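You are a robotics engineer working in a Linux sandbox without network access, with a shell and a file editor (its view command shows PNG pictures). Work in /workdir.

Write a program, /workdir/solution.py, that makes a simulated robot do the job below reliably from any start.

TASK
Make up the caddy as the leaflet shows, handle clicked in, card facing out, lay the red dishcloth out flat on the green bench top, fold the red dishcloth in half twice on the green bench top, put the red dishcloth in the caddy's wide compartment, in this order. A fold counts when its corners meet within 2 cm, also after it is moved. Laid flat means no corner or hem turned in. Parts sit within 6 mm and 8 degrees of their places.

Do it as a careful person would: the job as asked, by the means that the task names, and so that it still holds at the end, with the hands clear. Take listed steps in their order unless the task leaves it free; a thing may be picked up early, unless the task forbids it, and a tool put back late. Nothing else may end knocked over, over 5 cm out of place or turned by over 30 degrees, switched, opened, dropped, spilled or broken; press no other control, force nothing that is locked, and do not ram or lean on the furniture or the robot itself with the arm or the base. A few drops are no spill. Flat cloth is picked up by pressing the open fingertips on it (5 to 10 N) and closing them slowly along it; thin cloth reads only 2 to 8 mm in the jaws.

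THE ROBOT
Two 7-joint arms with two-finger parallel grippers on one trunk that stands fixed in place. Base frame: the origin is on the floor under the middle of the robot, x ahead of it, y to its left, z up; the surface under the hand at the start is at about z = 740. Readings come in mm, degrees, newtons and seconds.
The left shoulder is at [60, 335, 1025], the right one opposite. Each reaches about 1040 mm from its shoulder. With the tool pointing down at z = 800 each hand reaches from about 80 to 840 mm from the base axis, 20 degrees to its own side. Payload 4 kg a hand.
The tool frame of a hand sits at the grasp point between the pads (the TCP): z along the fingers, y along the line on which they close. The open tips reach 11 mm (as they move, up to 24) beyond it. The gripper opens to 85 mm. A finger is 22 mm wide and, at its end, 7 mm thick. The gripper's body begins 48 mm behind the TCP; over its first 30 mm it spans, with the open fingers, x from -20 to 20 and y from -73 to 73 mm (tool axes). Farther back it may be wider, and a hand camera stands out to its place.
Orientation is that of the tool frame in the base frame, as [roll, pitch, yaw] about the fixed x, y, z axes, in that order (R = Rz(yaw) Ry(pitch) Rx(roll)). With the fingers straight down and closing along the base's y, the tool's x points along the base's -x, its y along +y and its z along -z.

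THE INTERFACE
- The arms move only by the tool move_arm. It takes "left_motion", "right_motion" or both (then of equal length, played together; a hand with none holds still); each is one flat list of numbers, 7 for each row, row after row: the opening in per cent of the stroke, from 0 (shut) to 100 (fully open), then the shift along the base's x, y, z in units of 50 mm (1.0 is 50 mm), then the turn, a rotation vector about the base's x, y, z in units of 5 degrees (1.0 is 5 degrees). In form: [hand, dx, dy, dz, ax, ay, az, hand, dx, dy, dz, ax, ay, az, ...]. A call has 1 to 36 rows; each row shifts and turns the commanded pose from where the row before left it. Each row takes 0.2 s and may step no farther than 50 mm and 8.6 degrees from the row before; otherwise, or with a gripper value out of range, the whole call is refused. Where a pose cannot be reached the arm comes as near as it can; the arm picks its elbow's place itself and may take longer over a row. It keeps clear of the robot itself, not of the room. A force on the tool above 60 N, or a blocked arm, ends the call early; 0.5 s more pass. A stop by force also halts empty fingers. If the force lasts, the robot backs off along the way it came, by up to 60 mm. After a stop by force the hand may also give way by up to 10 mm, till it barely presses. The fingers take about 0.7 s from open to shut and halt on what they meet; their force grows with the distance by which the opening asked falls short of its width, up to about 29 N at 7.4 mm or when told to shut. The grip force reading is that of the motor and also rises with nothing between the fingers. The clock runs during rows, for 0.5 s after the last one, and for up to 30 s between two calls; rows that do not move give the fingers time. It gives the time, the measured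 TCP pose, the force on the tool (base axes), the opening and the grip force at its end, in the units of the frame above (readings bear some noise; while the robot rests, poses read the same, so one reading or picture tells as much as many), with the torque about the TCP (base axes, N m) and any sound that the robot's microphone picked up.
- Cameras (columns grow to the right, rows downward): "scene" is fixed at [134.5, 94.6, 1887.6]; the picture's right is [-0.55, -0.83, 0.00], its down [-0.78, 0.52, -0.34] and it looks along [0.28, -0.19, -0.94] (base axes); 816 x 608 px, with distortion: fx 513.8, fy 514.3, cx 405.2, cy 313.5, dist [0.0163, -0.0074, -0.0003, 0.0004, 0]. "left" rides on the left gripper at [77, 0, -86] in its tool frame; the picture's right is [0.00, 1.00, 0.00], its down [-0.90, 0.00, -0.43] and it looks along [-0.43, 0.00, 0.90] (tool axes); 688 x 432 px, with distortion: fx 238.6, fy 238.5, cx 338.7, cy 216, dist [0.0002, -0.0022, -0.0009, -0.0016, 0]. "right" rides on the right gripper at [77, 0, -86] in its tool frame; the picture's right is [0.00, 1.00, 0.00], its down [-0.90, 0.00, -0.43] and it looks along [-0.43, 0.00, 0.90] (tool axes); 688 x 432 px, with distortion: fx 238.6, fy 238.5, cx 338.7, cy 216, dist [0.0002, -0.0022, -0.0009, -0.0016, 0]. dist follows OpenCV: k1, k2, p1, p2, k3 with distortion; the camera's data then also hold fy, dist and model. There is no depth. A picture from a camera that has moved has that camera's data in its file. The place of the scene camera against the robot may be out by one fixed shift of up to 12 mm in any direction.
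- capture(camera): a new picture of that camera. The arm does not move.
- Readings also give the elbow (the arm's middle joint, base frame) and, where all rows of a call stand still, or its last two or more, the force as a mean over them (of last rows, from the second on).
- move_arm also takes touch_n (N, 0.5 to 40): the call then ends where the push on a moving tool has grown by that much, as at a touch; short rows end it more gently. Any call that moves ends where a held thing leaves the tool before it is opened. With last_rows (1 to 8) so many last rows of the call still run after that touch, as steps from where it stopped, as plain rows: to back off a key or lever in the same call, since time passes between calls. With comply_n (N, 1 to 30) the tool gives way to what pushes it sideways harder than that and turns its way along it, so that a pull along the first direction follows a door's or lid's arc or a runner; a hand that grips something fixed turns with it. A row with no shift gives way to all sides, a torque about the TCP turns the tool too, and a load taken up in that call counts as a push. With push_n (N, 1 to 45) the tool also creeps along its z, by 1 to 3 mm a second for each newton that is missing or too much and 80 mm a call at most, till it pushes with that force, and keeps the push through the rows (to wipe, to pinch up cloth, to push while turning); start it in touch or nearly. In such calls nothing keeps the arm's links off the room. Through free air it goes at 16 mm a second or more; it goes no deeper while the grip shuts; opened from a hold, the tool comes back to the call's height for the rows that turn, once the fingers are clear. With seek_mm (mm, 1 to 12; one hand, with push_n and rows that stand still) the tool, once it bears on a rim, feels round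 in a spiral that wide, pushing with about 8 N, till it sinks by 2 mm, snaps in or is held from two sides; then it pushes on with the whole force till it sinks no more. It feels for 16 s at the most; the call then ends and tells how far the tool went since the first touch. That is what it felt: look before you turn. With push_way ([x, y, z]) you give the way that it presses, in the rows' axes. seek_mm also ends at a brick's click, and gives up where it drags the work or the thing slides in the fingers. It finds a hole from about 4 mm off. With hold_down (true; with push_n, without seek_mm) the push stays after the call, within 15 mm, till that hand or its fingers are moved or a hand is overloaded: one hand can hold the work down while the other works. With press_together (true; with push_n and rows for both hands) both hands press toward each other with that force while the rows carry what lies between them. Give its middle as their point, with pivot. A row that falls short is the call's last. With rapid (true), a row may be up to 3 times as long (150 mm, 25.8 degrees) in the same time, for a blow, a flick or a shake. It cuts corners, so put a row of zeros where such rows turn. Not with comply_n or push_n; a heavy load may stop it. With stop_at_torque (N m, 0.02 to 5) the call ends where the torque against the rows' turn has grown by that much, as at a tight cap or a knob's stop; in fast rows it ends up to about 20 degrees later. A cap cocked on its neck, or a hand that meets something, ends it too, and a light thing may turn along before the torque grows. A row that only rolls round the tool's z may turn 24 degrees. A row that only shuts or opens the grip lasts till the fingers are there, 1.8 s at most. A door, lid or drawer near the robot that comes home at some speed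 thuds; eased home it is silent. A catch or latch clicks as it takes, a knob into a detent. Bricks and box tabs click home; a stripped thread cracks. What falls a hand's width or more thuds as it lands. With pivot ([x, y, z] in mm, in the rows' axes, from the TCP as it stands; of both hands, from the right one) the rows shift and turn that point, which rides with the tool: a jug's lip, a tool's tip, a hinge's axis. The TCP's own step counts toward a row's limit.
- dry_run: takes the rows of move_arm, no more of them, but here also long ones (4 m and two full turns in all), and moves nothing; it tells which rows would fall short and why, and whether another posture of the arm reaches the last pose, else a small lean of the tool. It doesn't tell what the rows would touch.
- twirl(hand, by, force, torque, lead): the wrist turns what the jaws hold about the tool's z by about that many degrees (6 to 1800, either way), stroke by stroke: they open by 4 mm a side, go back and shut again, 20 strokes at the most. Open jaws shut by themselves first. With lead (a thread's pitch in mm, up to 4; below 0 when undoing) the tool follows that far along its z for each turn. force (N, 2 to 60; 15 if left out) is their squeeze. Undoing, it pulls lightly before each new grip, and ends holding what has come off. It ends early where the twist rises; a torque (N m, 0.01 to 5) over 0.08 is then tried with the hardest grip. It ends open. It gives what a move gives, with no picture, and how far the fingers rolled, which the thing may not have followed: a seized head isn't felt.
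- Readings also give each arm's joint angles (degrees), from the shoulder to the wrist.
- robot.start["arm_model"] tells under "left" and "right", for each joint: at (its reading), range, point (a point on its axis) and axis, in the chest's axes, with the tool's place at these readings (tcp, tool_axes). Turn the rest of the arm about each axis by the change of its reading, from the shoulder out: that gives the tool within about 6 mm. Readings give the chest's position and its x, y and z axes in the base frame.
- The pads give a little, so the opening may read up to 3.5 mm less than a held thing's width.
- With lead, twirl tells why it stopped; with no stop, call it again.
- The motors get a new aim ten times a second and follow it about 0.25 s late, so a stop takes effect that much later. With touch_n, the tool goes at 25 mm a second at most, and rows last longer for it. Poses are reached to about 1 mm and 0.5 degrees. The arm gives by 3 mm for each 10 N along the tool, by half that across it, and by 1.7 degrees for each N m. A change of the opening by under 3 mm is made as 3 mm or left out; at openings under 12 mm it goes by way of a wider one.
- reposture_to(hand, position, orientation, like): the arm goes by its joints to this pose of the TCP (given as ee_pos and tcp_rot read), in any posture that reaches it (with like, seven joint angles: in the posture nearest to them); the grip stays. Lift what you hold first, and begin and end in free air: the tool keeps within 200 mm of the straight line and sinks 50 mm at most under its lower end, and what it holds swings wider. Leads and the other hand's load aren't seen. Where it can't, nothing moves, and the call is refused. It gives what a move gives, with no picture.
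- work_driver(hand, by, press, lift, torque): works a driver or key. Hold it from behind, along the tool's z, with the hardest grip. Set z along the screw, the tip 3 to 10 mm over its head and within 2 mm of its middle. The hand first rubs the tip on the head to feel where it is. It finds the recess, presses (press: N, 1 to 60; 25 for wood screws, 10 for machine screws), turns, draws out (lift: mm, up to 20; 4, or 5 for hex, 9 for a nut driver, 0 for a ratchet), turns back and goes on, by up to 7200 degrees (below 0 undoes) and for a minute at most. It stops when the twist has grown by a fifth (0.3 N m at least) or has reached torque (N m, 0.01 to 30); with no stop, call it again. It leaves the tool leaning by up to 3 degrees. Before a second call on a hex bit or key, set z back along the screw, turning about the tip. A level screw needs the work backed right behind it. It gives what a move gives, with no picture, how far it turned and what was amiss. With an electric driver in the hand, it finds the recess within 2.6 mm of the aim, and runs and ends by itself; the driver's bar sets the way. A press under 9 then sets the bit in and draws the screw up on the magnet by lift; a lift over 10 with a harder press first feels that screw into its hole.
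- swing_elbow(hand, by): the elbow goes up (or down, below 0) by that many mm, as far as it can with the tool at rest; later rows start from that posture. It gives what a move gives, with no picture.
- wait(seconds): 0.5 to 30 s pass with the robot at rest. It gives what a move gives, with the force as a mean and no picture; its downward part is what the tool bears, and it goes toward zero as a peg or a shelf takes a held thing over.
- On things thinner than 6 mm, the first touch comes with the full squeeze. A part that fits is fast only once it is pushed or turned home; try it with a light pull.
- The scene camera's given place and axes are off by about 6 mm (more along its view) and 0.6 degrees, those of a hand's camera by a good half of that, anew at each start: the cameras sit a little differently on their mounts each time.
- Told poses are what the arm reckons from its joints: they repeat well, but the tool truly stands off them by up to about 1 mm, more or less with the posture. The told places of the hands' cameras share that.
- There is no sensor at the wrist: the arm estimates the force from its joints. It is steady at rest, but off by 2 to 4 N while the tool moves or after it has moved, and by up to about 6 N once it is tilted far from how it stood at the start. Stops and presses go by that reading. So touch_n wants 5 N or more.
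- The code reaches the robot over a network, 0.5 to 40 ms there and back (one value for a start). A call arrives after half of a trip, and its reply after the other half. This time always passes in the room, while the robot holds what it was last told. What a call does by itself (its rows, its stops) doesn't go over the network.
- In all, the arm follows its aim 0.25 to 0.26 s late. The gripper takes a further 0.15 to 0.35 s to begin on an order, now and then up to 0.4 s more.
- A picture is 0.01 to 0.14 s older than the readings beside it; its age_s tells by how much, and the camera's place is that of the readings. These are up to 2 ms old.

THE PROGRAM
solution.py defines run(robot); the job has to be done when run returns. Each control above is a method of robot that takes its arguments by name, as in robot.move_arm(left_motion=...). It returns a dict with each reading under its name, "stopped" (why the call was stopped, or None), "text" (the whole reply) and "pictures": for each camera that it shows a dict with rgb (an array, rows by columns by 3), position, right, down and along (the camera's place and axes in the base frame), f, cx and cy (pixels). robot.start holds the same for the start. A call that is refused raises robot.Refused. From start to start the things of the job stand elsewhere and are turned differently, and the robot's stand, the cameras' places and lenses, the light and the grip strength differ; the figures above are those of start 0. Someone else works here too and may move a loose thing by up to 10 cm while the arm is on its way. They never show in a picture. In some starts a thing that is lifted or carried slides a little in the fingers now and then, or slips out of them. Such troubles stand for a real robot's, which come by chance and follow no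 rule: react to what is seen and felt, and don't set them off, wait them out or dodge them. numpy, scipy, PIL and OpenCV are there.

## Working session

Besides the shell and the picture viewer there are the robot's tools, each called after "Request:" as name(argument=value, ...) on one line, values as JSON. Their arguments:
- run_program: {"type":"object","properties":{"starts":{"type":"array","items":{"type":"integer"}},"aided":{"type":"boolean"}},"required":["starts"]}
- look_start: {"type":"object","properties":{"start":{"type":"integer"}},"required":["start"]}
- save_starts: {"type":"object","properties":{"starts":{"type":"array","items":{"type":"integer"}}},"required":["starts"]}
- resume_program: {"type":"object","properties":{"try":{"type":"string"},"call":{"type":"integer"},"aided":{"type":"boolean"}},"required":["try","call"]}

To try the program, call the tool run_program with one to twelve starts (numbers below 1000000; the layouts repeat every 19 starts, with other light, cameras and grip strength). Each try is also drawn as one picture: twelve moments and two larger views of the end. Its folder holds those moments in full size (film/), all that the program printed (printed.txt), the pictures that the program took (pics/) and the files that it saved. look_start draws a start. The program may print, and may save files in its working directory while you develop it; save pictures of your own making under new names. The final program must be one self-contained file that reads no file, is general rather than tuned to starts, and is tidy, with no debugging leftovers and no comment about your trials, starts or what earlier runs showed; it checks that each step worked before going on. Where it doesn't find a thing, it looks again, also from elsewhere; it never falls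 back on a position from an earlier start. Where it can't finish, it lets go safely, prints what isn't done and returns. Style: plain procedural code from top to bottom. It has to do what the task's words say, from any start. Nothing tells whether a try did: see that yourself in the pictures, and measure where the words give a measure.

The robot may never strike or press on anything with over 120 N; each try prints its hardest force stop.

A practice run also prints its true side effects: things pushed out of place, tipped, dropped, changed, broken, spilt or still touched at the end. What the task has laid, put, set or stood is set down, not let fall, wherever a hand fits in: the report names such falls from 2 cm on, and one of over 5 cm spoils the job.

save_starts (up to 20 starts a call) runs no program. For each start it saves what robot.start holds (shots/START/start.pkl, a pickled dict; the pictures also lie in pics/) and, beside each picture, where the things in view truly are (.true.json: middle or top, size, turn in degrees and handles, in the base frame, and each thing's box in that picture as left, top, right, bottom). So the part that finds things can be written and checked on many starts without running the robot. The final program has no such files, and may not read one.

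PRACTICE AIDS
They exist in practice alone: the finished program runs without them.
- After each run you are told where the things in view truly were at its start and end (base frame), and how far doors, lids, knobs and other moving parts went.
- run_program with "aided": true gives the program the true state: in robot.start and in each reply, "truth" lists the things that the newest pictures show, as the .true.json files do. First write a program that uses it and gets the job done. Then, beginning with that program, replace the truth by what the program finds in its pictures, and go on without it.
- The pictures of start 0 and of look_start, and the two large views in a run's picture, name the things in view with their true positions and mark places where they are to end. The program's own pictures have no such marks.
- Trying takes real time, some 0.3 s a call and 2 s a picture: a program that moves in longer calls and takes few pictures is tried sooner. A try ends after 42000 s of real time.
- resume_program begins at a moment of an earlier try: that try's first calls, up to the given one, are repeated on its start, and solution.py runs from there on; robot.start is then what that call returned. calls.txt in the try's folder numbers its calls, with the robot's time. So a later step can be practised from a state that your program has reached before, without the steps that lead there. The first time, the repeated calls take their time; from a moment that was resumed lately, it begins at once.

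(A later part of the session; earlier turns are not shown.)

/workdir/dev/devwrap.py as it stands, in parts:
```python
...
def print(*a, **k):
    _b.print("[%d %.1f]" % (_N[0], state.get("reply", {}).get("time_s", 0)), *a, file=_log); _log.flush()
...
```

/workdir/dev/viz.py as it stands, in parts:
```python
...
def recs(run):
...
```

View /workdir/pics/a.png

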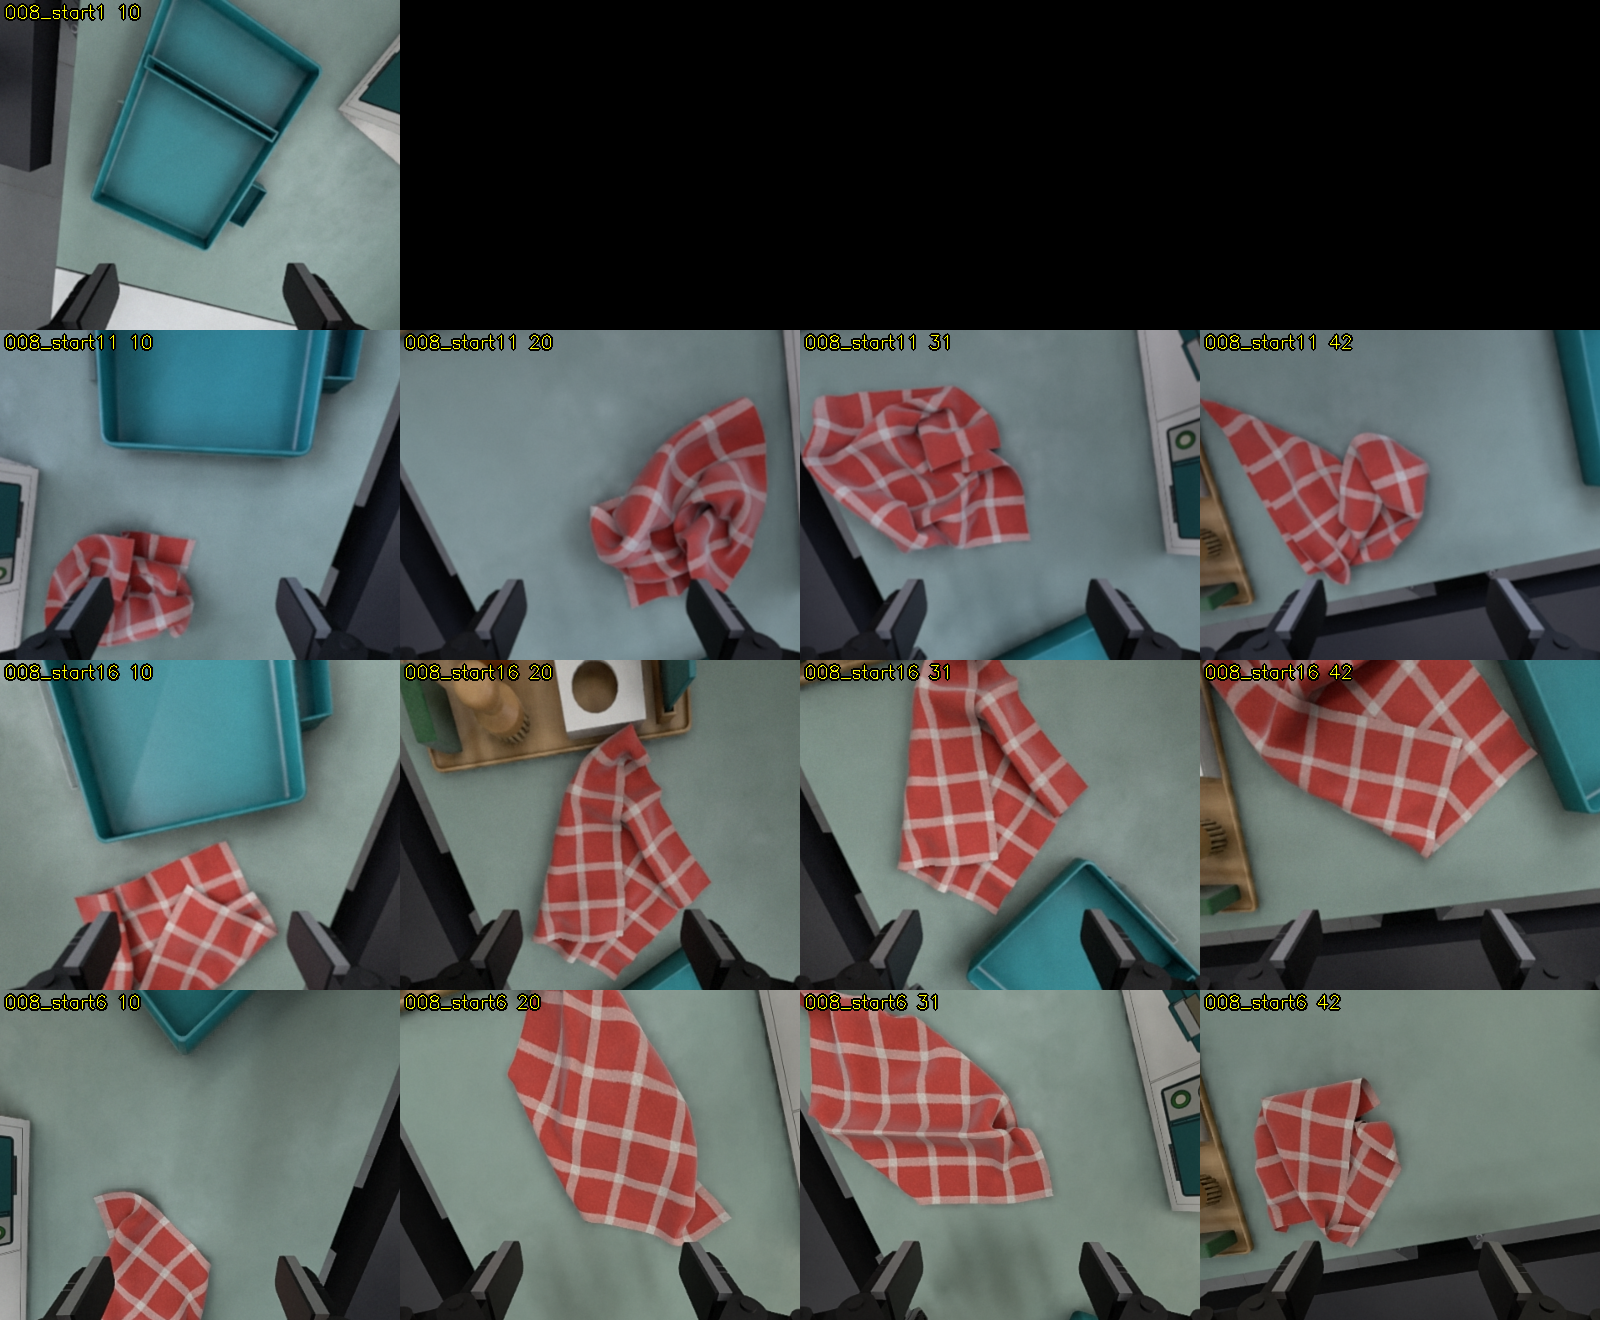

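```bash
cd /workdir; cat > dev/calls.py <<'EOF'
import sys; sys.path.insert(0,'/workdir')
from dev.viz import *
a,b=int(sys.argv[2]),int(sys.argv[3]); t=0
for r in recs(sys.argv[1]):
    if a<=r['n']<=b:
        if r['call']=='capture': print(r['n'],'cap',r['kw']['camera'],r['who'][1:3]); continue
        hs=[h for h in('left','right') if h+'_motion' in r['kw'] or r['kw'].get('hand')==h]
        print(r['n'],'%.1f'%(r['time_s']-t),[w for w in r['who'] if w not in('play','move_both','move','run','dev_main','<module>','_run_code','_run_module_code','run_path')][:2],{k:v for k,v in r['kw'].items() if 'motion' not in k},*['%s n%d %s w%.1f F%s j%s'%(h[0],len(r['kw'].get(h+'_motion',[]))//7,r[h+'_ee_pos'],r[h+'_width'],r[h+'_wrist_force'],[round(x) for x in r[h+'_joint angles']] if len(sys.argv)>4 else '') for h in hs],(r['stopped'] or '')[:50], *[l for l in r['text'].split('\n') if ':' not in l[:30] and not l.startswith('stopped') and 'allow' not in l])
    t=r.get('time_s',t)
EOF
python3 dev/calls.py runs/008_start11 3 13 j; python3 dev/calls.py runs/008_start6 3 6;python3 dev/calls.py runs/008_start6 9 11 j; python3 dev/calls.py runs/008_start16 32 35;  python3 -c "
from dev.viz import *
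r=recs('runs/008_start11')[10]; print(r['text'])"
```

```text
3 2.1 ['pinch'] {} l n7 [404.9, 25.2, 769.6] w29.9 F[1.1, 0.1, -0.1] j[30, 44, -18, 103, 21, 37, 80] 
4 1.5 ['pinch'] {'touch_n': 5} l n5 [405.7, 24.6, 765.3] w29.9 F[1.0, -1.3, 2.3] j[30, 44, -18, 103, 21, 36, 80] stopped in row 4 (left hand): the force on the too
5 4.7 ['grip', 'pinch'] {'push_n': 7} l n8 [406.4, 23.9, 765.1] w0.0 F[0.4, -0.9, 5.9] j[30, 44, -18, 103, 21, 36, 80] 
6 1.0 ['grip', 'pinch'] {} l n2 [406.4, 23.9, 765.1] w0.0 F[0.5, -0.9, 6.0] j[30, 44, -18, 103, 21, 36, 80] 
7 2.5 ['trail'] {} l n10 [408.3, -82.9, 1116.2] w0.0 F[0.1, 1.3, 0.2] j[39, 36, -26, 47, 14, 100, 82] 
8 2.9 ['trail'] {} l n11 [411.2, 284.0, 879.0] w0.0 F[0.9, 0.0, 0.4] j[-8, 21, -20, 117, 11, 43, 122] 
9 2.9 ['trail'] {} r n10 [389.6, -9.1, 933.5] w85.3 F[-0.3, 1.0, -1.4] j[14, 75, -107, 88, 76, 117, 175]  right hand out of reach, approached as far as the arm can: row 8 (row 8: joint 6, 7 at its end (1 is at the shoulder); short by 10.0 mm and 1.0 degrees)
10 cap right ['trail', 'dev_main']
11 2.2 ['pinch'] {} r n19 [388.7, -8.5, 932.4] w25.9 F[2.0, -0.4, -1.3] j[14, 75, -107, 88, 76, 117, 176]  right hand out of reach, approached as far as the arm can: row 1 (row 1: joint 6, 7 at its end (1 is at the shoulder); short by 4.0 mm and 7.0 degrees)
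12 1.6 ['pinch'] {'touch_n': 5} r n5 [389.1, -9.5, 920.4] w25.9 F[1.4, 1.5, -0.1] j[14, 76, -106, 89, 77, 116, 175] 
13 2.5 ['grip', 'pinch'] {'push_n': 7} r n8 [390.5, -11.7, 905.2] w0.0 F[0.2, 2.0, 0.7] j[13, 77, -105, 90, 77, 115, 175] 
3 2.3 ['pinch'] {} l n7 [421.6, -3.2, 770.2] w29.6 F[0.1, 0.3, 0.4] j 
4 1.3 ['pinch'] {'touch_n': 5} l n5 [422.7, -3.5, 766.5] w29.6 F[0.0, 0.3, 1.5] j stopped in row 4 (left hand): the force on the too
5 8.5 ['grip', 'pinch'] {'push_n': 7} l n8 [423.5, -4.0, 767.0] w2.8 F[-1.0, 0.0, 8.3] j 
6 10.5 ['grip', 'pinch'] {} l n2 [423.6, -4.0, 767.0] w2.8 F[-1.0, 0.1, 8.2] j 
9 2.9 ['trail'] {} r n9 [392.8, -39.1, 926.3] w85.2 F[-0.2, -0.7, 0.4] j[10, 76, -108, 92, 75, 118, 175]  right hand out of reach, approached as far as the arm can: row 8 (row 8: joint 6, 7 at its end (1 is at the shoulder); short by 28.0 mm and 3.0 degrees)
10 cap right ['trail', 'dev_main']
11 2.3 ['pinch'] {} r n6 [419.8, -28.4, 906.0] w26.4 F[-0.7, -1.5, 1.1] j[9, 81, -110, 90, 82, 117, 175]  right hand out of reach, approached as far as the arm can: row 2 (row 2: joint 6, 7 at its end (1 is at the shoulder); short by 38.0 mm and 5.0 degrees)
32 3.6 ['pinch'] {} l n15 [516.8, -32.1, 770.0] w25.9 F[1.5, 0.3, 1.5] j 
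33 1.4 ['pinch'] {'touch_n': 5} l n5 [517.5, -32.8, 767.0] w25.9 F[1.0, 2.0, 2.7] j stopped in row 4 (left hand): the force on the too
34 22.4 ['grip', 'pinch'] {'push_n': 7} l n8 [517.8, -33.6, 767.0] w2.2 F[-1.2, -0.3, 6.9] j 
35 10.5 ['grip', 'pinch'] {} l n2 [517.8, -33.6, 767.0] w2.2 F[-1.2, -0.3, 6.9] j 
time_s: 22.9
left_ee_pos: [411.2, 283.7, 879.8]
left_tcp_rot: [-179.8, 0.2, -140.5]
left_wrist_force: [0.6, -0.2, 0.5]
left_moment: [0.09, 0.34, 0.03]
left_width: 0.0
left_grasp_force: 16.7
left_joint angles: [-8.3, 21.1, -20.1, 117.5, 10.6, 42.8, 122.2]
left_elbow: [206.9, 357.1, 1418.1]
right_ee_pos: [388.7, -8.5, 932.4]
right_tcp_rot: [-178.2, -10.3, -78.4]
right_wrist_force: [2.0, -0.4, -1.3]
right_moment: [0.0, 0.29, 0.03]
right_width: 25.9
right_grasp_force: 0.1
right_joint angles: [14.4, 74.9, -106.7, 87.7, 76.0, 117.2, 175.6]
right_elbow: [455.0, -241.9, 1139.9]
right hand out of reach, approached as far as the arm can: row 1 (row 1: joint 6, 7 at its end (1 is at the shoulder); short by 4.0 mm and 7.0 degrees)
right joints allow a turn about the tool's z of: [360.0, 0.0]
chest position: [0.0, 0.0, 1024.7]
chest axes: [[1.0, 0.0, 0.0], [0.0, 1.0, 0.0], [0.0, 0.0, 1.0]]
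```

```bash
cd /workdir; ls; wc -l src/*.py dev/*.py
```

```text
dev
pics
runs
shots
solution.py
src
start0
   17 src/a_head.py
  153 src/b_motion.py
   40 src/c_camera.py
   89 src/f_cloth.py
    6 dev/build.py
    9 dev/calls.py
   39 dev/devwrap.py
   16 dev/e1.py
   28 dev/e2.py
   24 dev/e3.py
   26 dev/e4.py
   61 dev/e5.py
   57 dev/lib0.py
   52 dev/mock.py
   38 dev/viz.py
  655 total
```

```bash
cd /workdir; cat src/a_head.py src/b_motion.py src/c_camera.py src/f_cloth.py
```

```text
import cv2
import numpy as np
from scipy.optimize import least_squares
from scipy.spatial.transform import Rotation

HANDS = ("left", "right")
SHOULDER = {"left": np.array([60.0, 335.0, 1025.0]), "right": np.array([60.0, -335.0, 1025.0])}
CAMERA_IN_TOOL = np.array([77.0, 0.0, -86.0])
CAMERA_PITCH = 25.5
BENCH_Z = 740.0
TIP = 24.0

state = {}


class Trouble(Exception):
    """A step that cannot be completed."""


# ---------------------------------------------------------------- geometry

def unit(v):
    v = np.asarray(v, float)
    return v / max(np.linalg.norm(v), 1e-9)


def heading(angle):
    return np.array([np.cos(np.radians(angle)), np.sin(np.radians(angle))])


def angle_of(v):
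    return float(np.degrees(np.arctan2(v[1], v[0])))


def wrap(angle, period=360.0):
    return (angle + period / 2) % period - period / 2


def turn_matrix(vector):
    return Rotation.from_rotvec(vector, degrees=True).as_matrix()


def pose(xy, z, yaw, lean=(0.0, 0.0)):
    """A tool pose: place, yaw, and the lean of the fingers towards x and y in degrees."""
    return np.array([xy[0], xy[1], z, yaw, lean[0], lean[1]], float)


def tool_axes(p):
    return turn_matrix([p[5], -p[4], 0]) @ turn_matrix([0, 0, p[3]]) @ np.diag([-1.0, 1.0, -1.0])


def shifted(p, dxy=(0.0, 0.0), dz=0.0):
    return p + np.array([dxy[0], dxy[1], dz, 0, 0, 0])


def at_height(p, z):
    return shifted(p, dz=z - p[2])


# ---------------------------------------------------------------- arms

def other(hand):
    return "right" if hand == "left" else "left"


def note(reply):
    """Keeps a reply's readings and follows each tool's yaw without wrapping it."""
    state["reply"] = reply
    for hand in HANDS:
        axes = Rotation.from_euler("xyz", reply[hand + "_tcp_rot"], degrees=True).as_matrix()
        lean = unit(axes[:2, 2]) * np.degrees(np.arccos(np.clip(-axes[2, 2], -1, 1)))
        upright = turn_matrix([-lean[1], lean[0], 0]) @ axes
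        place = np.array(reply[hand + "_ee_pos"], float)
        expected = easy_yaw(hand, place) - reply[hand + "_joint angles"][6]
        yaw = expected + wrap(angle_of(-upright[:2, 0]) - expected)
        state[hand] = pose(place, place[2], yaw, lean)
    return reply


def here(hand):
    return state[hand].copy()


def width(hand):
    return state["reply"][hand + "_width"]


def force(hand):
    return np.array(state["reply"][hand + "_wrist_force"], float)


def row(hand, start, end, opening=None):
    turn = Rotation.from_matrix(tool_axes(end) @ tool_axes(start).T).as_rotvec(degrees=True)
    opening = state["opening"][hand] if opening is None else opening
    return [min(100.0, opening / 0.85), *((end - start)[:3] / 50), *(turn / 5)]


def play(rows, **options):
    """Plays rows for one or both hands, up to the first stop."""
    count = len(next(iter(rows.values())))
    calls = -(-count // 36)
    for part in np.array_split(np.arange(count), calls):
        motion = {hand + "_motion": [float(v) for i in part for v in rows[hand][i]] for hand in rows}
        reply = note(state["robot"].move_arm(**motion, **options))
        if reply["stopped"]:
            break
    return reply


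def move_both(paths, speed=220.0, turn=40.0, **options):
    """Moves the hands through equally long lists of poses, in step, at mm/s and degrees/s."""
    rows = {hand: [] for hand in paths}
    last = {hand: here(hand) for hand in paths}
    for leg in zip(*paths.values()):
        ends = dict(zip(paths, leg))
        seconds = max(max(np.linalg.norm((ends[h] - last[h])[:3]) / speed,
                          np.linalg.norm((ends[h] - last[h])[3:]) / turn) for h in paths)
        count = max(1, int(np.ceil(seconds / 0.2)))
        for hand in paths:
            steps = np.linspace(last[hand], ends[hand], count + 1)
            rows[hand] += [row(hand, a, b) for a, b in zip(steps, steps[1:])]
        last = ends
    return play(rows, **options)


def move(hand, *poses, **options):
    return move_both({hand: poses}, **options)


def set_opening(hand, opening):
    """The opening that the hand's next rows ask for."""
    state["opening"][hand] = opening


def grip(hands, opening, rows=1, **options):
    """Brings the fingers to an opening, evenly over so many rows."""
    hands = [hands] if isinstance(hands, str) else hands
    plan = {}
    for hand in hands:
        plan[hand] = [row(hand, here(hand), here(hand), w) for w in np.linspace(width(hand), opening, rows + 1)[1:]]
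        set_opening(hand, opening)
    return play(plan, **options)


def easy_yaw(hand, xy):
    """The yaw at which the last joint is in the middle of its range."""
    return angle_of(np.asarray(xy[:2]) - SHOULDER[hand][:2]) + 180


def nearest_yaw(hand, xy, yaw, period=180.0, near=None):
    """Of the yaws that differ by the period, the comfortable one nearest to the present one."""
    near = here(hand)[3] if near is None else near
    choices = [yaw + period * k for k in range(-8, 9)]
    return min(choices, key=lambda y: abs(y - near) + 100 * max(0, abs(y - easy_yaw(hand, xy)) - 140))


def stretch_of(hand, p):
    """Distance from shoulder to wrist; the arm is straight at 735 mm."""
    return np.linalg.norm(p[:3] - 310 * tool_axes(p)[:, 2] - SHOULDER[hand])


def within_reach(hand, p, limit=690.0):
    """The pose, leaned away from the shoulder as far as the reach needs."""
    away = unit(p[:2] - SHOULDER[hand][:2])
    p = p.copy()
    for _ in range(30):
        if stretch_of(hand, p) <= limit:
            break
        p[4:] += 2 * away
    return p


# ---------------------------------------------------------------- cameras

def take(camera):
    return state["robot"].capture(camera=camera)["pictures"][camera]


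def camera_frame(picture):
    return np.asarray(picture["position"], float), np.stack([picture[k] for k in ("right", "down", "along")], 1)


def project(picture, points, frame=None):
    """Pixels of points in the base frame; what lies behind the camera falls far outside."""
    place, axes = frame or camera_frame(picture)
    local = (np.asarray(points, float) - place) @ axes
    depth = np.maximum(local[..., 2], 1e-3)
    x, y = np.clip(local[..., 0] / depth, -3, 3), np.clip(local[..., 1] / depth, -3, 3)
    k1, k2, p1, p2, k3 = picture["dist"]
    r2 = np.minimum(x * x + y * y, 4.0)
    gain = 1 + r2 * (k1 + r2 * (k2 + r2 * k3))
    u = picture["cx"] + picture["f"] * (x * gain + 2 * p1 * x * y + p2 * (r2 + 2 * x * x))
    v = picture["cy"] + picture["fy"] * (y * gain + p1 * (r2 + 2 * y * y) + 2 * p2 * x * y)
    return np.stack([u, v], -1)


def plan_view(picture, image, middle, half, z, step=1.0):
    """An image laid onto a level plane; rows run along y and columns along x."""
    ticks = np.arange(-half, half + step / 2, step)
    x, y = np.meshgrid(middle[0] + ticks, middle[1] + ticks)
    uv = project(picture, np.stack([x, y, np.full_like(x, z)], -1)).astype(np.float32)
    return cv2.remap(image, uv[..., 0], uv[..., 1], cv2.INTER_LINEAR)


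def view_pose(target, height, yaw, pitch=12.0):
    """The tool pose that shows a place on the bench in the free part of the hand's picture."""
    p = pose((0, 0), 0, yaw, heading(yaw) * (pitch - CAMERA_PITCH))
    camera = np.append(target[:2] - heading(yaw) * height * np.tan(np.radians(pitch - 14)), BENCH_Z + height)
    p[:3] = camera - tool_axes(p) @ CAMERA_IN_TOOL
    return p


# ---------------------------------------------------------------- seeing the cloth

def disc(radius):
    return cv2.getStructuringElement(cv2.MORPH_ELLIPSE, (2 * radius + 1, 2 * radius + 1))


def cloth_mask(picture):
    """The pixels of the cloth: its red checks and the pale stripes among them."""
    rgb = cv2.GaussianBlur(picture["rgb"].astype(np.float32), (0, 0), 0.8) + 4
    redness = np.log(rgb[..., 0] / rgb[..., 1])
    blueness = np.log(rgb[..., 2] / rgb[..., 1])
    bench = (redness < -0.03) & (redness > -0.4) & (rgb[..., 1] > 60)
    bench_red, bench_blue = (np.median(c[bench]) if bench.any() else 0.0 for c in (redness, blueness))
    redness, blueness = redness - bench_red, blueness - bench_blue
    red = (redness > 0.6) & (blueness > -0.2 * redness + 0.02) & (rgb[..., 0] > 50)
    red = cv2.morphologyEx(red.astype(np.uint8), cv2.MORPH_OPEN, disc(1))
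    pale = (redness > 0.19) & (blueness > -0.08) & (rgb[..., 0] > 60)
    mask = (red > 0) | (pale & (cv2.dilate(red, disc(12)) > 0))
    mask = cv2.morphologyEx(mask.astype(np.uint8), cv2.MORPH_CLOSE, disc(3))
    return cv2.morphologyEx(mask, cv2.MORPH_OPEN, disc(1))


def cloth_outline(picture, middle, half=300, z=BENCH_Z + 1):
    """The cloth's outline on the bench as points about 1 mm apart, anticlockwise."""
    plan = plan_view(picture, cloth_mask(picture) * np.uint8(255), middle, half, z)
    found = cv2.findContours((plan > 127).astype(np.uint8), cv2.RETR_EXTERNAL, cv2.CHAIN_APPROX_NONE)[0]
    if not found or max(map(cv2.contourArea, found)) < 1500:
        return None
    points = max(found, key=cv2.contourArea)[::-1, 0].astype(float) + np.asarray(middle[:2]) - half
    length = np.append(0, np.cumsum(np.linalg.norm(np.diff(points, axis=0), axis=1)))
    return np.stack([np.interp(np.arange(0, length[-1]), length, c) for c in points.T], 1)


def fit_line(points):
    middle = points.mean(0)
    way = np.linalg.svd(points - middle)[2][0]
    return middle, way * np.sign(way @ (points[-1] - points[0]))


def corner_at(outline, index):
    """The corner at a point of the outline: its tip, the ways and straight lengths of its two edges."""
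    sides = [outline[(index + sign * np.arange(260)) % len(outline)] for sign in (1, -1)]
    (a, way_a), (b, way_b) = (fit_line(side[6:36]) for side in sides)
    angle = np.degrees(np.arccos(np.clip(way_a @ way_b, -1, 1)))
    tip = outline[index]
    if 30 < angle < 150:
        tip = a + way_a * np.linalg.solve(np.stack([way_a, -way_b], 1), b - a)[0]
    lengths = []
    for side in sides:
        length = 20
        while length < 250:
            middle, way = fit_line(side[4:length + 10])
            if np.abs((side[4:length + 10] - middle) @ [-way[1], way[0]]).max() > 2.5 + length / 60:
                break
            length += 10
        lengths.append(length)
    return {"tip": tip, "ways": [way_a, way_b], "lengths": lengths, "angle": angle, "sides": sides,
            "inward": unit(way_a + way_b), "blunt": np.linalg.norm(tip - outline[index])}


def trailing_corner(outline, way):
    """The sharpest point near the outline's far end along a way."""
    reach = outline @ way
    before, after = np.roll(outline, 18, 0) - outline, np.roll(outline, -18, 0) - outline
    sharp = np.sum(before * after, 1) / (np.linalg.norm(before, axis=1) * np.linalg.norm(after, axis=1) + 1e-6)
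    convex = after[:, 0] * before[:, 1] - after[:, 1] * before[:, 0] > 0
    return corner_at(outline, int(np.argmax(reach + 30 * np.where(convex, sharp, -1))))


# ---------------------------------------------------------------- handling the cloth

def pinch(spots, opening=30.0):
    """Presses the open fingertips on the cloth at the given poses and closes them along it."""
    for hand in spots:
        set_opening(hand, opening)
    move_both({h: [at_height(p, max(830, min(here(h)[2] - 60, 880))), at_height(p, BENCH_Z + TIP + 6)]
               for h, p in spots.items()})
    for hand in spots:
        move(hand, shifted(here(hand), dz=-12), speed=12, touch_n=5)
    grip(list(spots), 0, rows=8, push_n=7)
    grip(list(spots), 0, rows=2)
    print("pinch", [(h, here(h), width(h), force(h)) for h in spots])


def let_go(hands, opening=30.0):
    grip(hands, opening, rows=4)
    move_both({h: [shifted(here(h), dz=70)] for h in hands}, speed=150)
```

```bash
cd /workdir; cat dev/devwrap.py dev/viz.py dev/build.py dev/calls.py dev/mock.py
```

```text
# ======== dev ========
import time as _time, pickle as _pickle, builtins as _b, sys as _sys
np.set_printoptions(precision=1, suppress=True, linewidth=220)
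_log = open("log.txt", "w")
def print(*a, **k):
    _b.print("[%d %.1f]" % (_N[0], state.get("reply", {}).get("time_s", 0)), *a, file=_log); _log.flush()
_N = [0]; _REC = []
class _Proxy:
    def __init__(s, r): s.r = r; s.start = r.start; s.Refused = r.Refused; s.truth = {t["name"]: t for t in r.start.get("truth", [])}
    def __getattr__(s, name):
        f = getattr(s.r, name)
        def call(**kw):
            out = f(**kw); _N[0] += 1
            for t in out.get("truth", []) or []: s.truth[t["name"]] = t
            rec = {k: v for k, v in out.items() if k not in ("pictures",)}
            rec.update(call=name, n=_N[0], kw=kw, wall=_time.time(), who=[fr.f_code.co_name for fr in _frames()])
            if name == "capture":
                p = dict(out["pictures"][kw["camera"]]); cv2.imwrite("p%03d.png" % _N[0], np.ascontiguousarray(p.pop("rgb")[:, :, ::-1])); rec["pic"] = p
            with open("rec.pkl", "ab") as fh: _pickle.dump(rec, fh)
            if out.get("stopped") and "as was asked" not in out["stopped"]: print("STOP", out["stopped"][:110])
            return out
        return call
def _frames():
    f = _sys._getframe(2); o = []
    while f and len(o) < 7: o.append(f); f = f.f_back
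    return o
def T(name): return state["robot"].truth.get(name)
def TC():
    c = T("red dishcloth")
    if c:
        oc = np.array(c["own_corners"]); print("   cloth", oc.astype(int).tolist(), "sides", np.linalg.norm(oc - np.roll(oc, -1, 0), axis=1).round(), "open", c["lies_open"], "top", c["top_z"])
def dev_init(robot):
    state.update(robot=robot, opening={h: (robot.start[h + "_width"] if robot.start[h + "_grasp_force"] < 8 else 0) for h in HANDS}); note(robot.start)
def run(robot):
    import traceback
    try: dev_main(_Proxy(robot))
    except Exception: print(traceback.format_exc()); _b.print("EXC", traceback.format_exc()[-300:])
import cv2, numpy as np, pickle, glob
def load(f): return pickle.load(open(f,'rb'))['pic']
def bgr(p): return np.ascontiguousarray(p['rgb'][:,:,::-1])
def sheet(ims, cols, out='pics/a.png', s=1.0):
    ims=[cv2.resize(i,None,fx=s,fy=s,interpolation=cv2.INTER_AREA if s<1 else cv2.INTER_CUBIC) if s!=1 else i for i in ims]
    H=max(i.shape[0] for i in ims); W=max(i.shape[1] for i in ims)
    rows=(len(ims)+cols-1)//cols
    o=np.zeros((rows*H,cols*W,3),np.uint8)
    for k,i in enumerate(ims): o[k//cols*H:k//cols*H+i.shape[0],k%cols*W:k%cols*W+i.shape[1]]=i
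    cv2.imwrite(out,o)
def project(p, P):
    d = np.asarray(P, float) - p['position']
    z = d @ p['along']; x = d @ p['right'] / z; y = d @ p['down'] / z
    k1, k2, p1, p2, k3 = p['dist']; r2 = x*x + y*y; g = 1 + k1*r2 + k2*r2*r2
    return np.stack([p['cx'] + p['f']*(x*g + 2*p1*x*y + p2*(r2 + 2*x*x)), p['cy'] + p['fy']*(y*g + p1*(r2 + 2*y*y) + 2*p2*x*y)], -1)
def ortho(p, c, half, z=741, res=1.0, yaw=0):
    """x up, y left"""
    t = np.arange(half, -half, -res); X, Y = np.meshgrid(t, t, indexing='ij')
    a = np.radians(yaw); X, Y = X*np.cos(a) - Y*np.sin(a), X*np.sin(a) + Y*np.cos(a)
    uv = project(p, np.stack([X + c[0], Y + c[1], np.full_like(X, z)], -1)).astype(np.float32)
    return cv2.remap(bgr(p), uv[..., 0], uv[..., 1], cv2.INTER_CUBIC)
def recs(run):
    o = []
    with open(run + '/rec.pkl', 'rb') as f:
        while True:
            try: r = pickle.load(f)
            except EOFError: break
            if 'pic' in r: r['file'] = run + '/p%03d.png' % r['n']
            o.append(r)
    return o
def pic(r):
    p = dict(r['pic']); p['rgb'] = np.ascontiguousarray(cv2.imread(r['file'])[:, :, ::-1]); return p
def shots(run): return [r for r in recs(run) if 'pic' in r]
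def tr(r, name): return next((t for t in r.get('truth', []) if t['name'] == name), None)
def label(im, s): cv2.putText(im, s, (4, 18), 0, .6, (0, 0, 0), 3); cv2.putText(im, s, (4, 18), 0, .6, (0, 255, 255), 1); return im
def lib():
    g = {}; exec(''.join(open(f).read() for f in sorted(glob.glob('/workdir/src/*.py'))), g)
    import types; m = types.ModuleType('m'); m.__dict__.update(g); return m
import sys, glob
src = ''.join(open(f).read() for f in sorted(glob.glob('/workdir/src/*.py')))
if len(sys.argv) > 1:
    src = src.replace('def run(robot):', 'def real_run(robot):') + open('/workdir/dev/devwrap.py').read() + open(sys.argv[1]).read()
compile(src, 'solution.py', 'exec')
open('/workdir/solution.py', 'w').write(src)
import sys; sys.path.insert(0,'/workdir')
from dev.viz import *
a,b=int(sys.argv[2]),int(sys.argv[3]); t=0
for r in recs(sys.argv[1]):
    if a<=r['n']<=b:
        if r['call']=='capture': print(r['n'],'cap',r['kw']['camera'],r['who'][1:3]); continue
        hs=[h for h in('left','right') if h+'_motion' in r['kw'] or r['kw'].get('hand')==h]
        print(r['n'],'%.1f'%(r['time_s']-t),[w for w in r['who'] if w not in('play','move_both','move','run','dev_main','<module>','_run_code','_run_module_code','run_path')][:2],{k:v for k,v in r['kw'].items() if 'motion' not in k},*['%s n%d %s w%.1f F%s j%s'%(h[0],len(r['kw'].get(h+'_motion',[]))//7,r[h+'_ee_pos'],r[h+'_width'],r[h+'_wrist_force'],[round(x) for x in r[h+'_joint angles']] if len(sys.argv)>4 else '') for h in hs],(r['stopped'] or '')[:50], *[l for l in r['text'].split('\n') if ':' not in l[:30] and not l.startswith('stopped') and 'allow' not in l])
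    t=r.get('time_s',t)
"""kinematic mock: python dev/mock.py START"""
import sys, os, pickle, json, runpy, numpy as np, cv2
sys.path.insert(0, '/workdir')
from scipy.spatial.transform import Rotation as Rot
from dev.viz import project
class Refused(Exception): pass
class Mock:
    Refused = Refused
    def __init__(s, i):
        s.start = pickle.load(open(f'/workdir/shots/{i}/start.pkl', 'rb'))
        T = {}
        for c in ['scene', 'left', 'right']:
            for t in json.load(open(f'/workdir/shots/{i}/pics/000_{c}.true.json'))['things']: T[t['name']] = t
        s.T = T; s.start['truth'] = list(T.values()); s.t = 0
        s.p = {h: np.array(s.start[h + '_ee_pos']) for h in ('left', 'right')}
        s.R = {h: Rot.from_euler('xyz', s.start[h + '_tcp_rot'], degrees=True).as_matrix() for h in s.p}
        s.w = {h: 85. for h in s.p}; s.yaw = {h: 0. if s.start[h + '_joint angles'][6] > 0 else 360. for h in s.p}
    def reply(s, stopped=None):
        r = dict(stopped=stopped, text='', time_s=s.t, pictures={}, truth=s.start['truth'])
        for h in s.p:
            sh = np.array([60, 335 if h == 'left' else -335, 1025]); d = s.p[h] - sh
            j7 = np.degrees(np.arctan2(d[1], d[0])) + 180 - s.yaw[h]
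            r.update({h + '_ee_pos': list(s.p[h]), h + '_tcp_rot': list(Rot.from_matrix(s.R[h]).as_euler('xyz', degrees=True)), h + '_wrist_force': [0, 0, 0], h + '_mean force': [0, 0, 0], h + '_moment': [0, 0, 0], h + '_width': max(s.w[h], 2.5), h + '_grasp_force': 0, h + '_joint angles': [0] * 6 + [j7]})
        return r
    def move_arm(s, left_motion=None, right_motion=None, **kw):
        for h, m in (('left', left_motion), ('right', right_motion)):
            if m is None: continue
            m = np.array(m).reshape(-1, 7); k = 3 if kw.get('rapid') else 1
            assert 1 <= len(m) <= 36
            for r in m:
                if not (np.linalg.norm(r[1:4]) <= k + 1e-6 and np.linalg.norm(r[4:]) * 5 <= 8.6 * k and 0 <= r[0] <= 100): raise Refused(str(r))
                s.p[h] = s.p[h] + r[1:4] * 50; s.R[h] = Rot.from_rotvec(r[4:] * 5, degrees=True).as_matrix() @ s.R[h]; s.w[h] = r[0] * .85; s.yaw[h] += r[6] * 5
                if kw.get('touch_n') and s.p[h][2] < 765: s.p[h][2] = 765
            sh = np.array([60, 335 if h == 'left' else -335, 1025]); d = s.p[h] - sh
            st = np.linalg.norm(d - 310 * s.R[h][:, 2]); j7 = np.degrees(np.arctan2(d[1], d[0])) + 180 - s.yaw[h]
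            if st > 715 or abs(j7) > 165: print('  WARN', h, s.p[h].round(), 'stretch %.0f j7 %.0f' % (st, j7))
        s.t += len(left_motion or right_motion) / 7 * .2 + .5
        return s.reply()
    def wait(s, seconds): s.t += seconds; return s.reply()
    def capture(s, camera):
        p = dict(s.start['pictures'][camera])
        if camera != 'scene':
            R = s.R[camera]; p.update(position=s.p[camera] + R @ [77, 0, -86], right=R @ [0, 1, 0], down=R @ [-.903, 0, -.43], along=R @ [-.43, 0, .903])
            im = np.zeros((432, 688, 3), np.uint8); im[:] = (130, 160, 150)
            c = np.array(s.T['red dishcloth']['centre']); c[2] = 741
            q = c + np.array([[125, 125, 0], [125, -125, 0], [-125, -125, 0], [-125, 125, 0]]) @ Rot.from_euler('z', 10, degrees=True).as_matrix()
            cv2.fillPoly(im, [project(p, q).astype(np.int32)], (200, 70, 70)); p['rgb'] = im
        return dict(stopped=None, text='', pictures={camera: p}, truth=s.start['truth'])
if __name__ == '__main__':
    os.makedirs('/tmp/mock', exist_ok=True); os.chdir('/tmp/mock'); os.system('rm -f *')
    m = Mock(int(sys.argv[1])); runpy.run_path('/workdir/solution.py')['run'](m)
    print('sim time', m.t); os.system('tail -%s log.txt | cut -c1-200' % (sys.argv[2] if len(sys.argv) > 2 else 12))
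```

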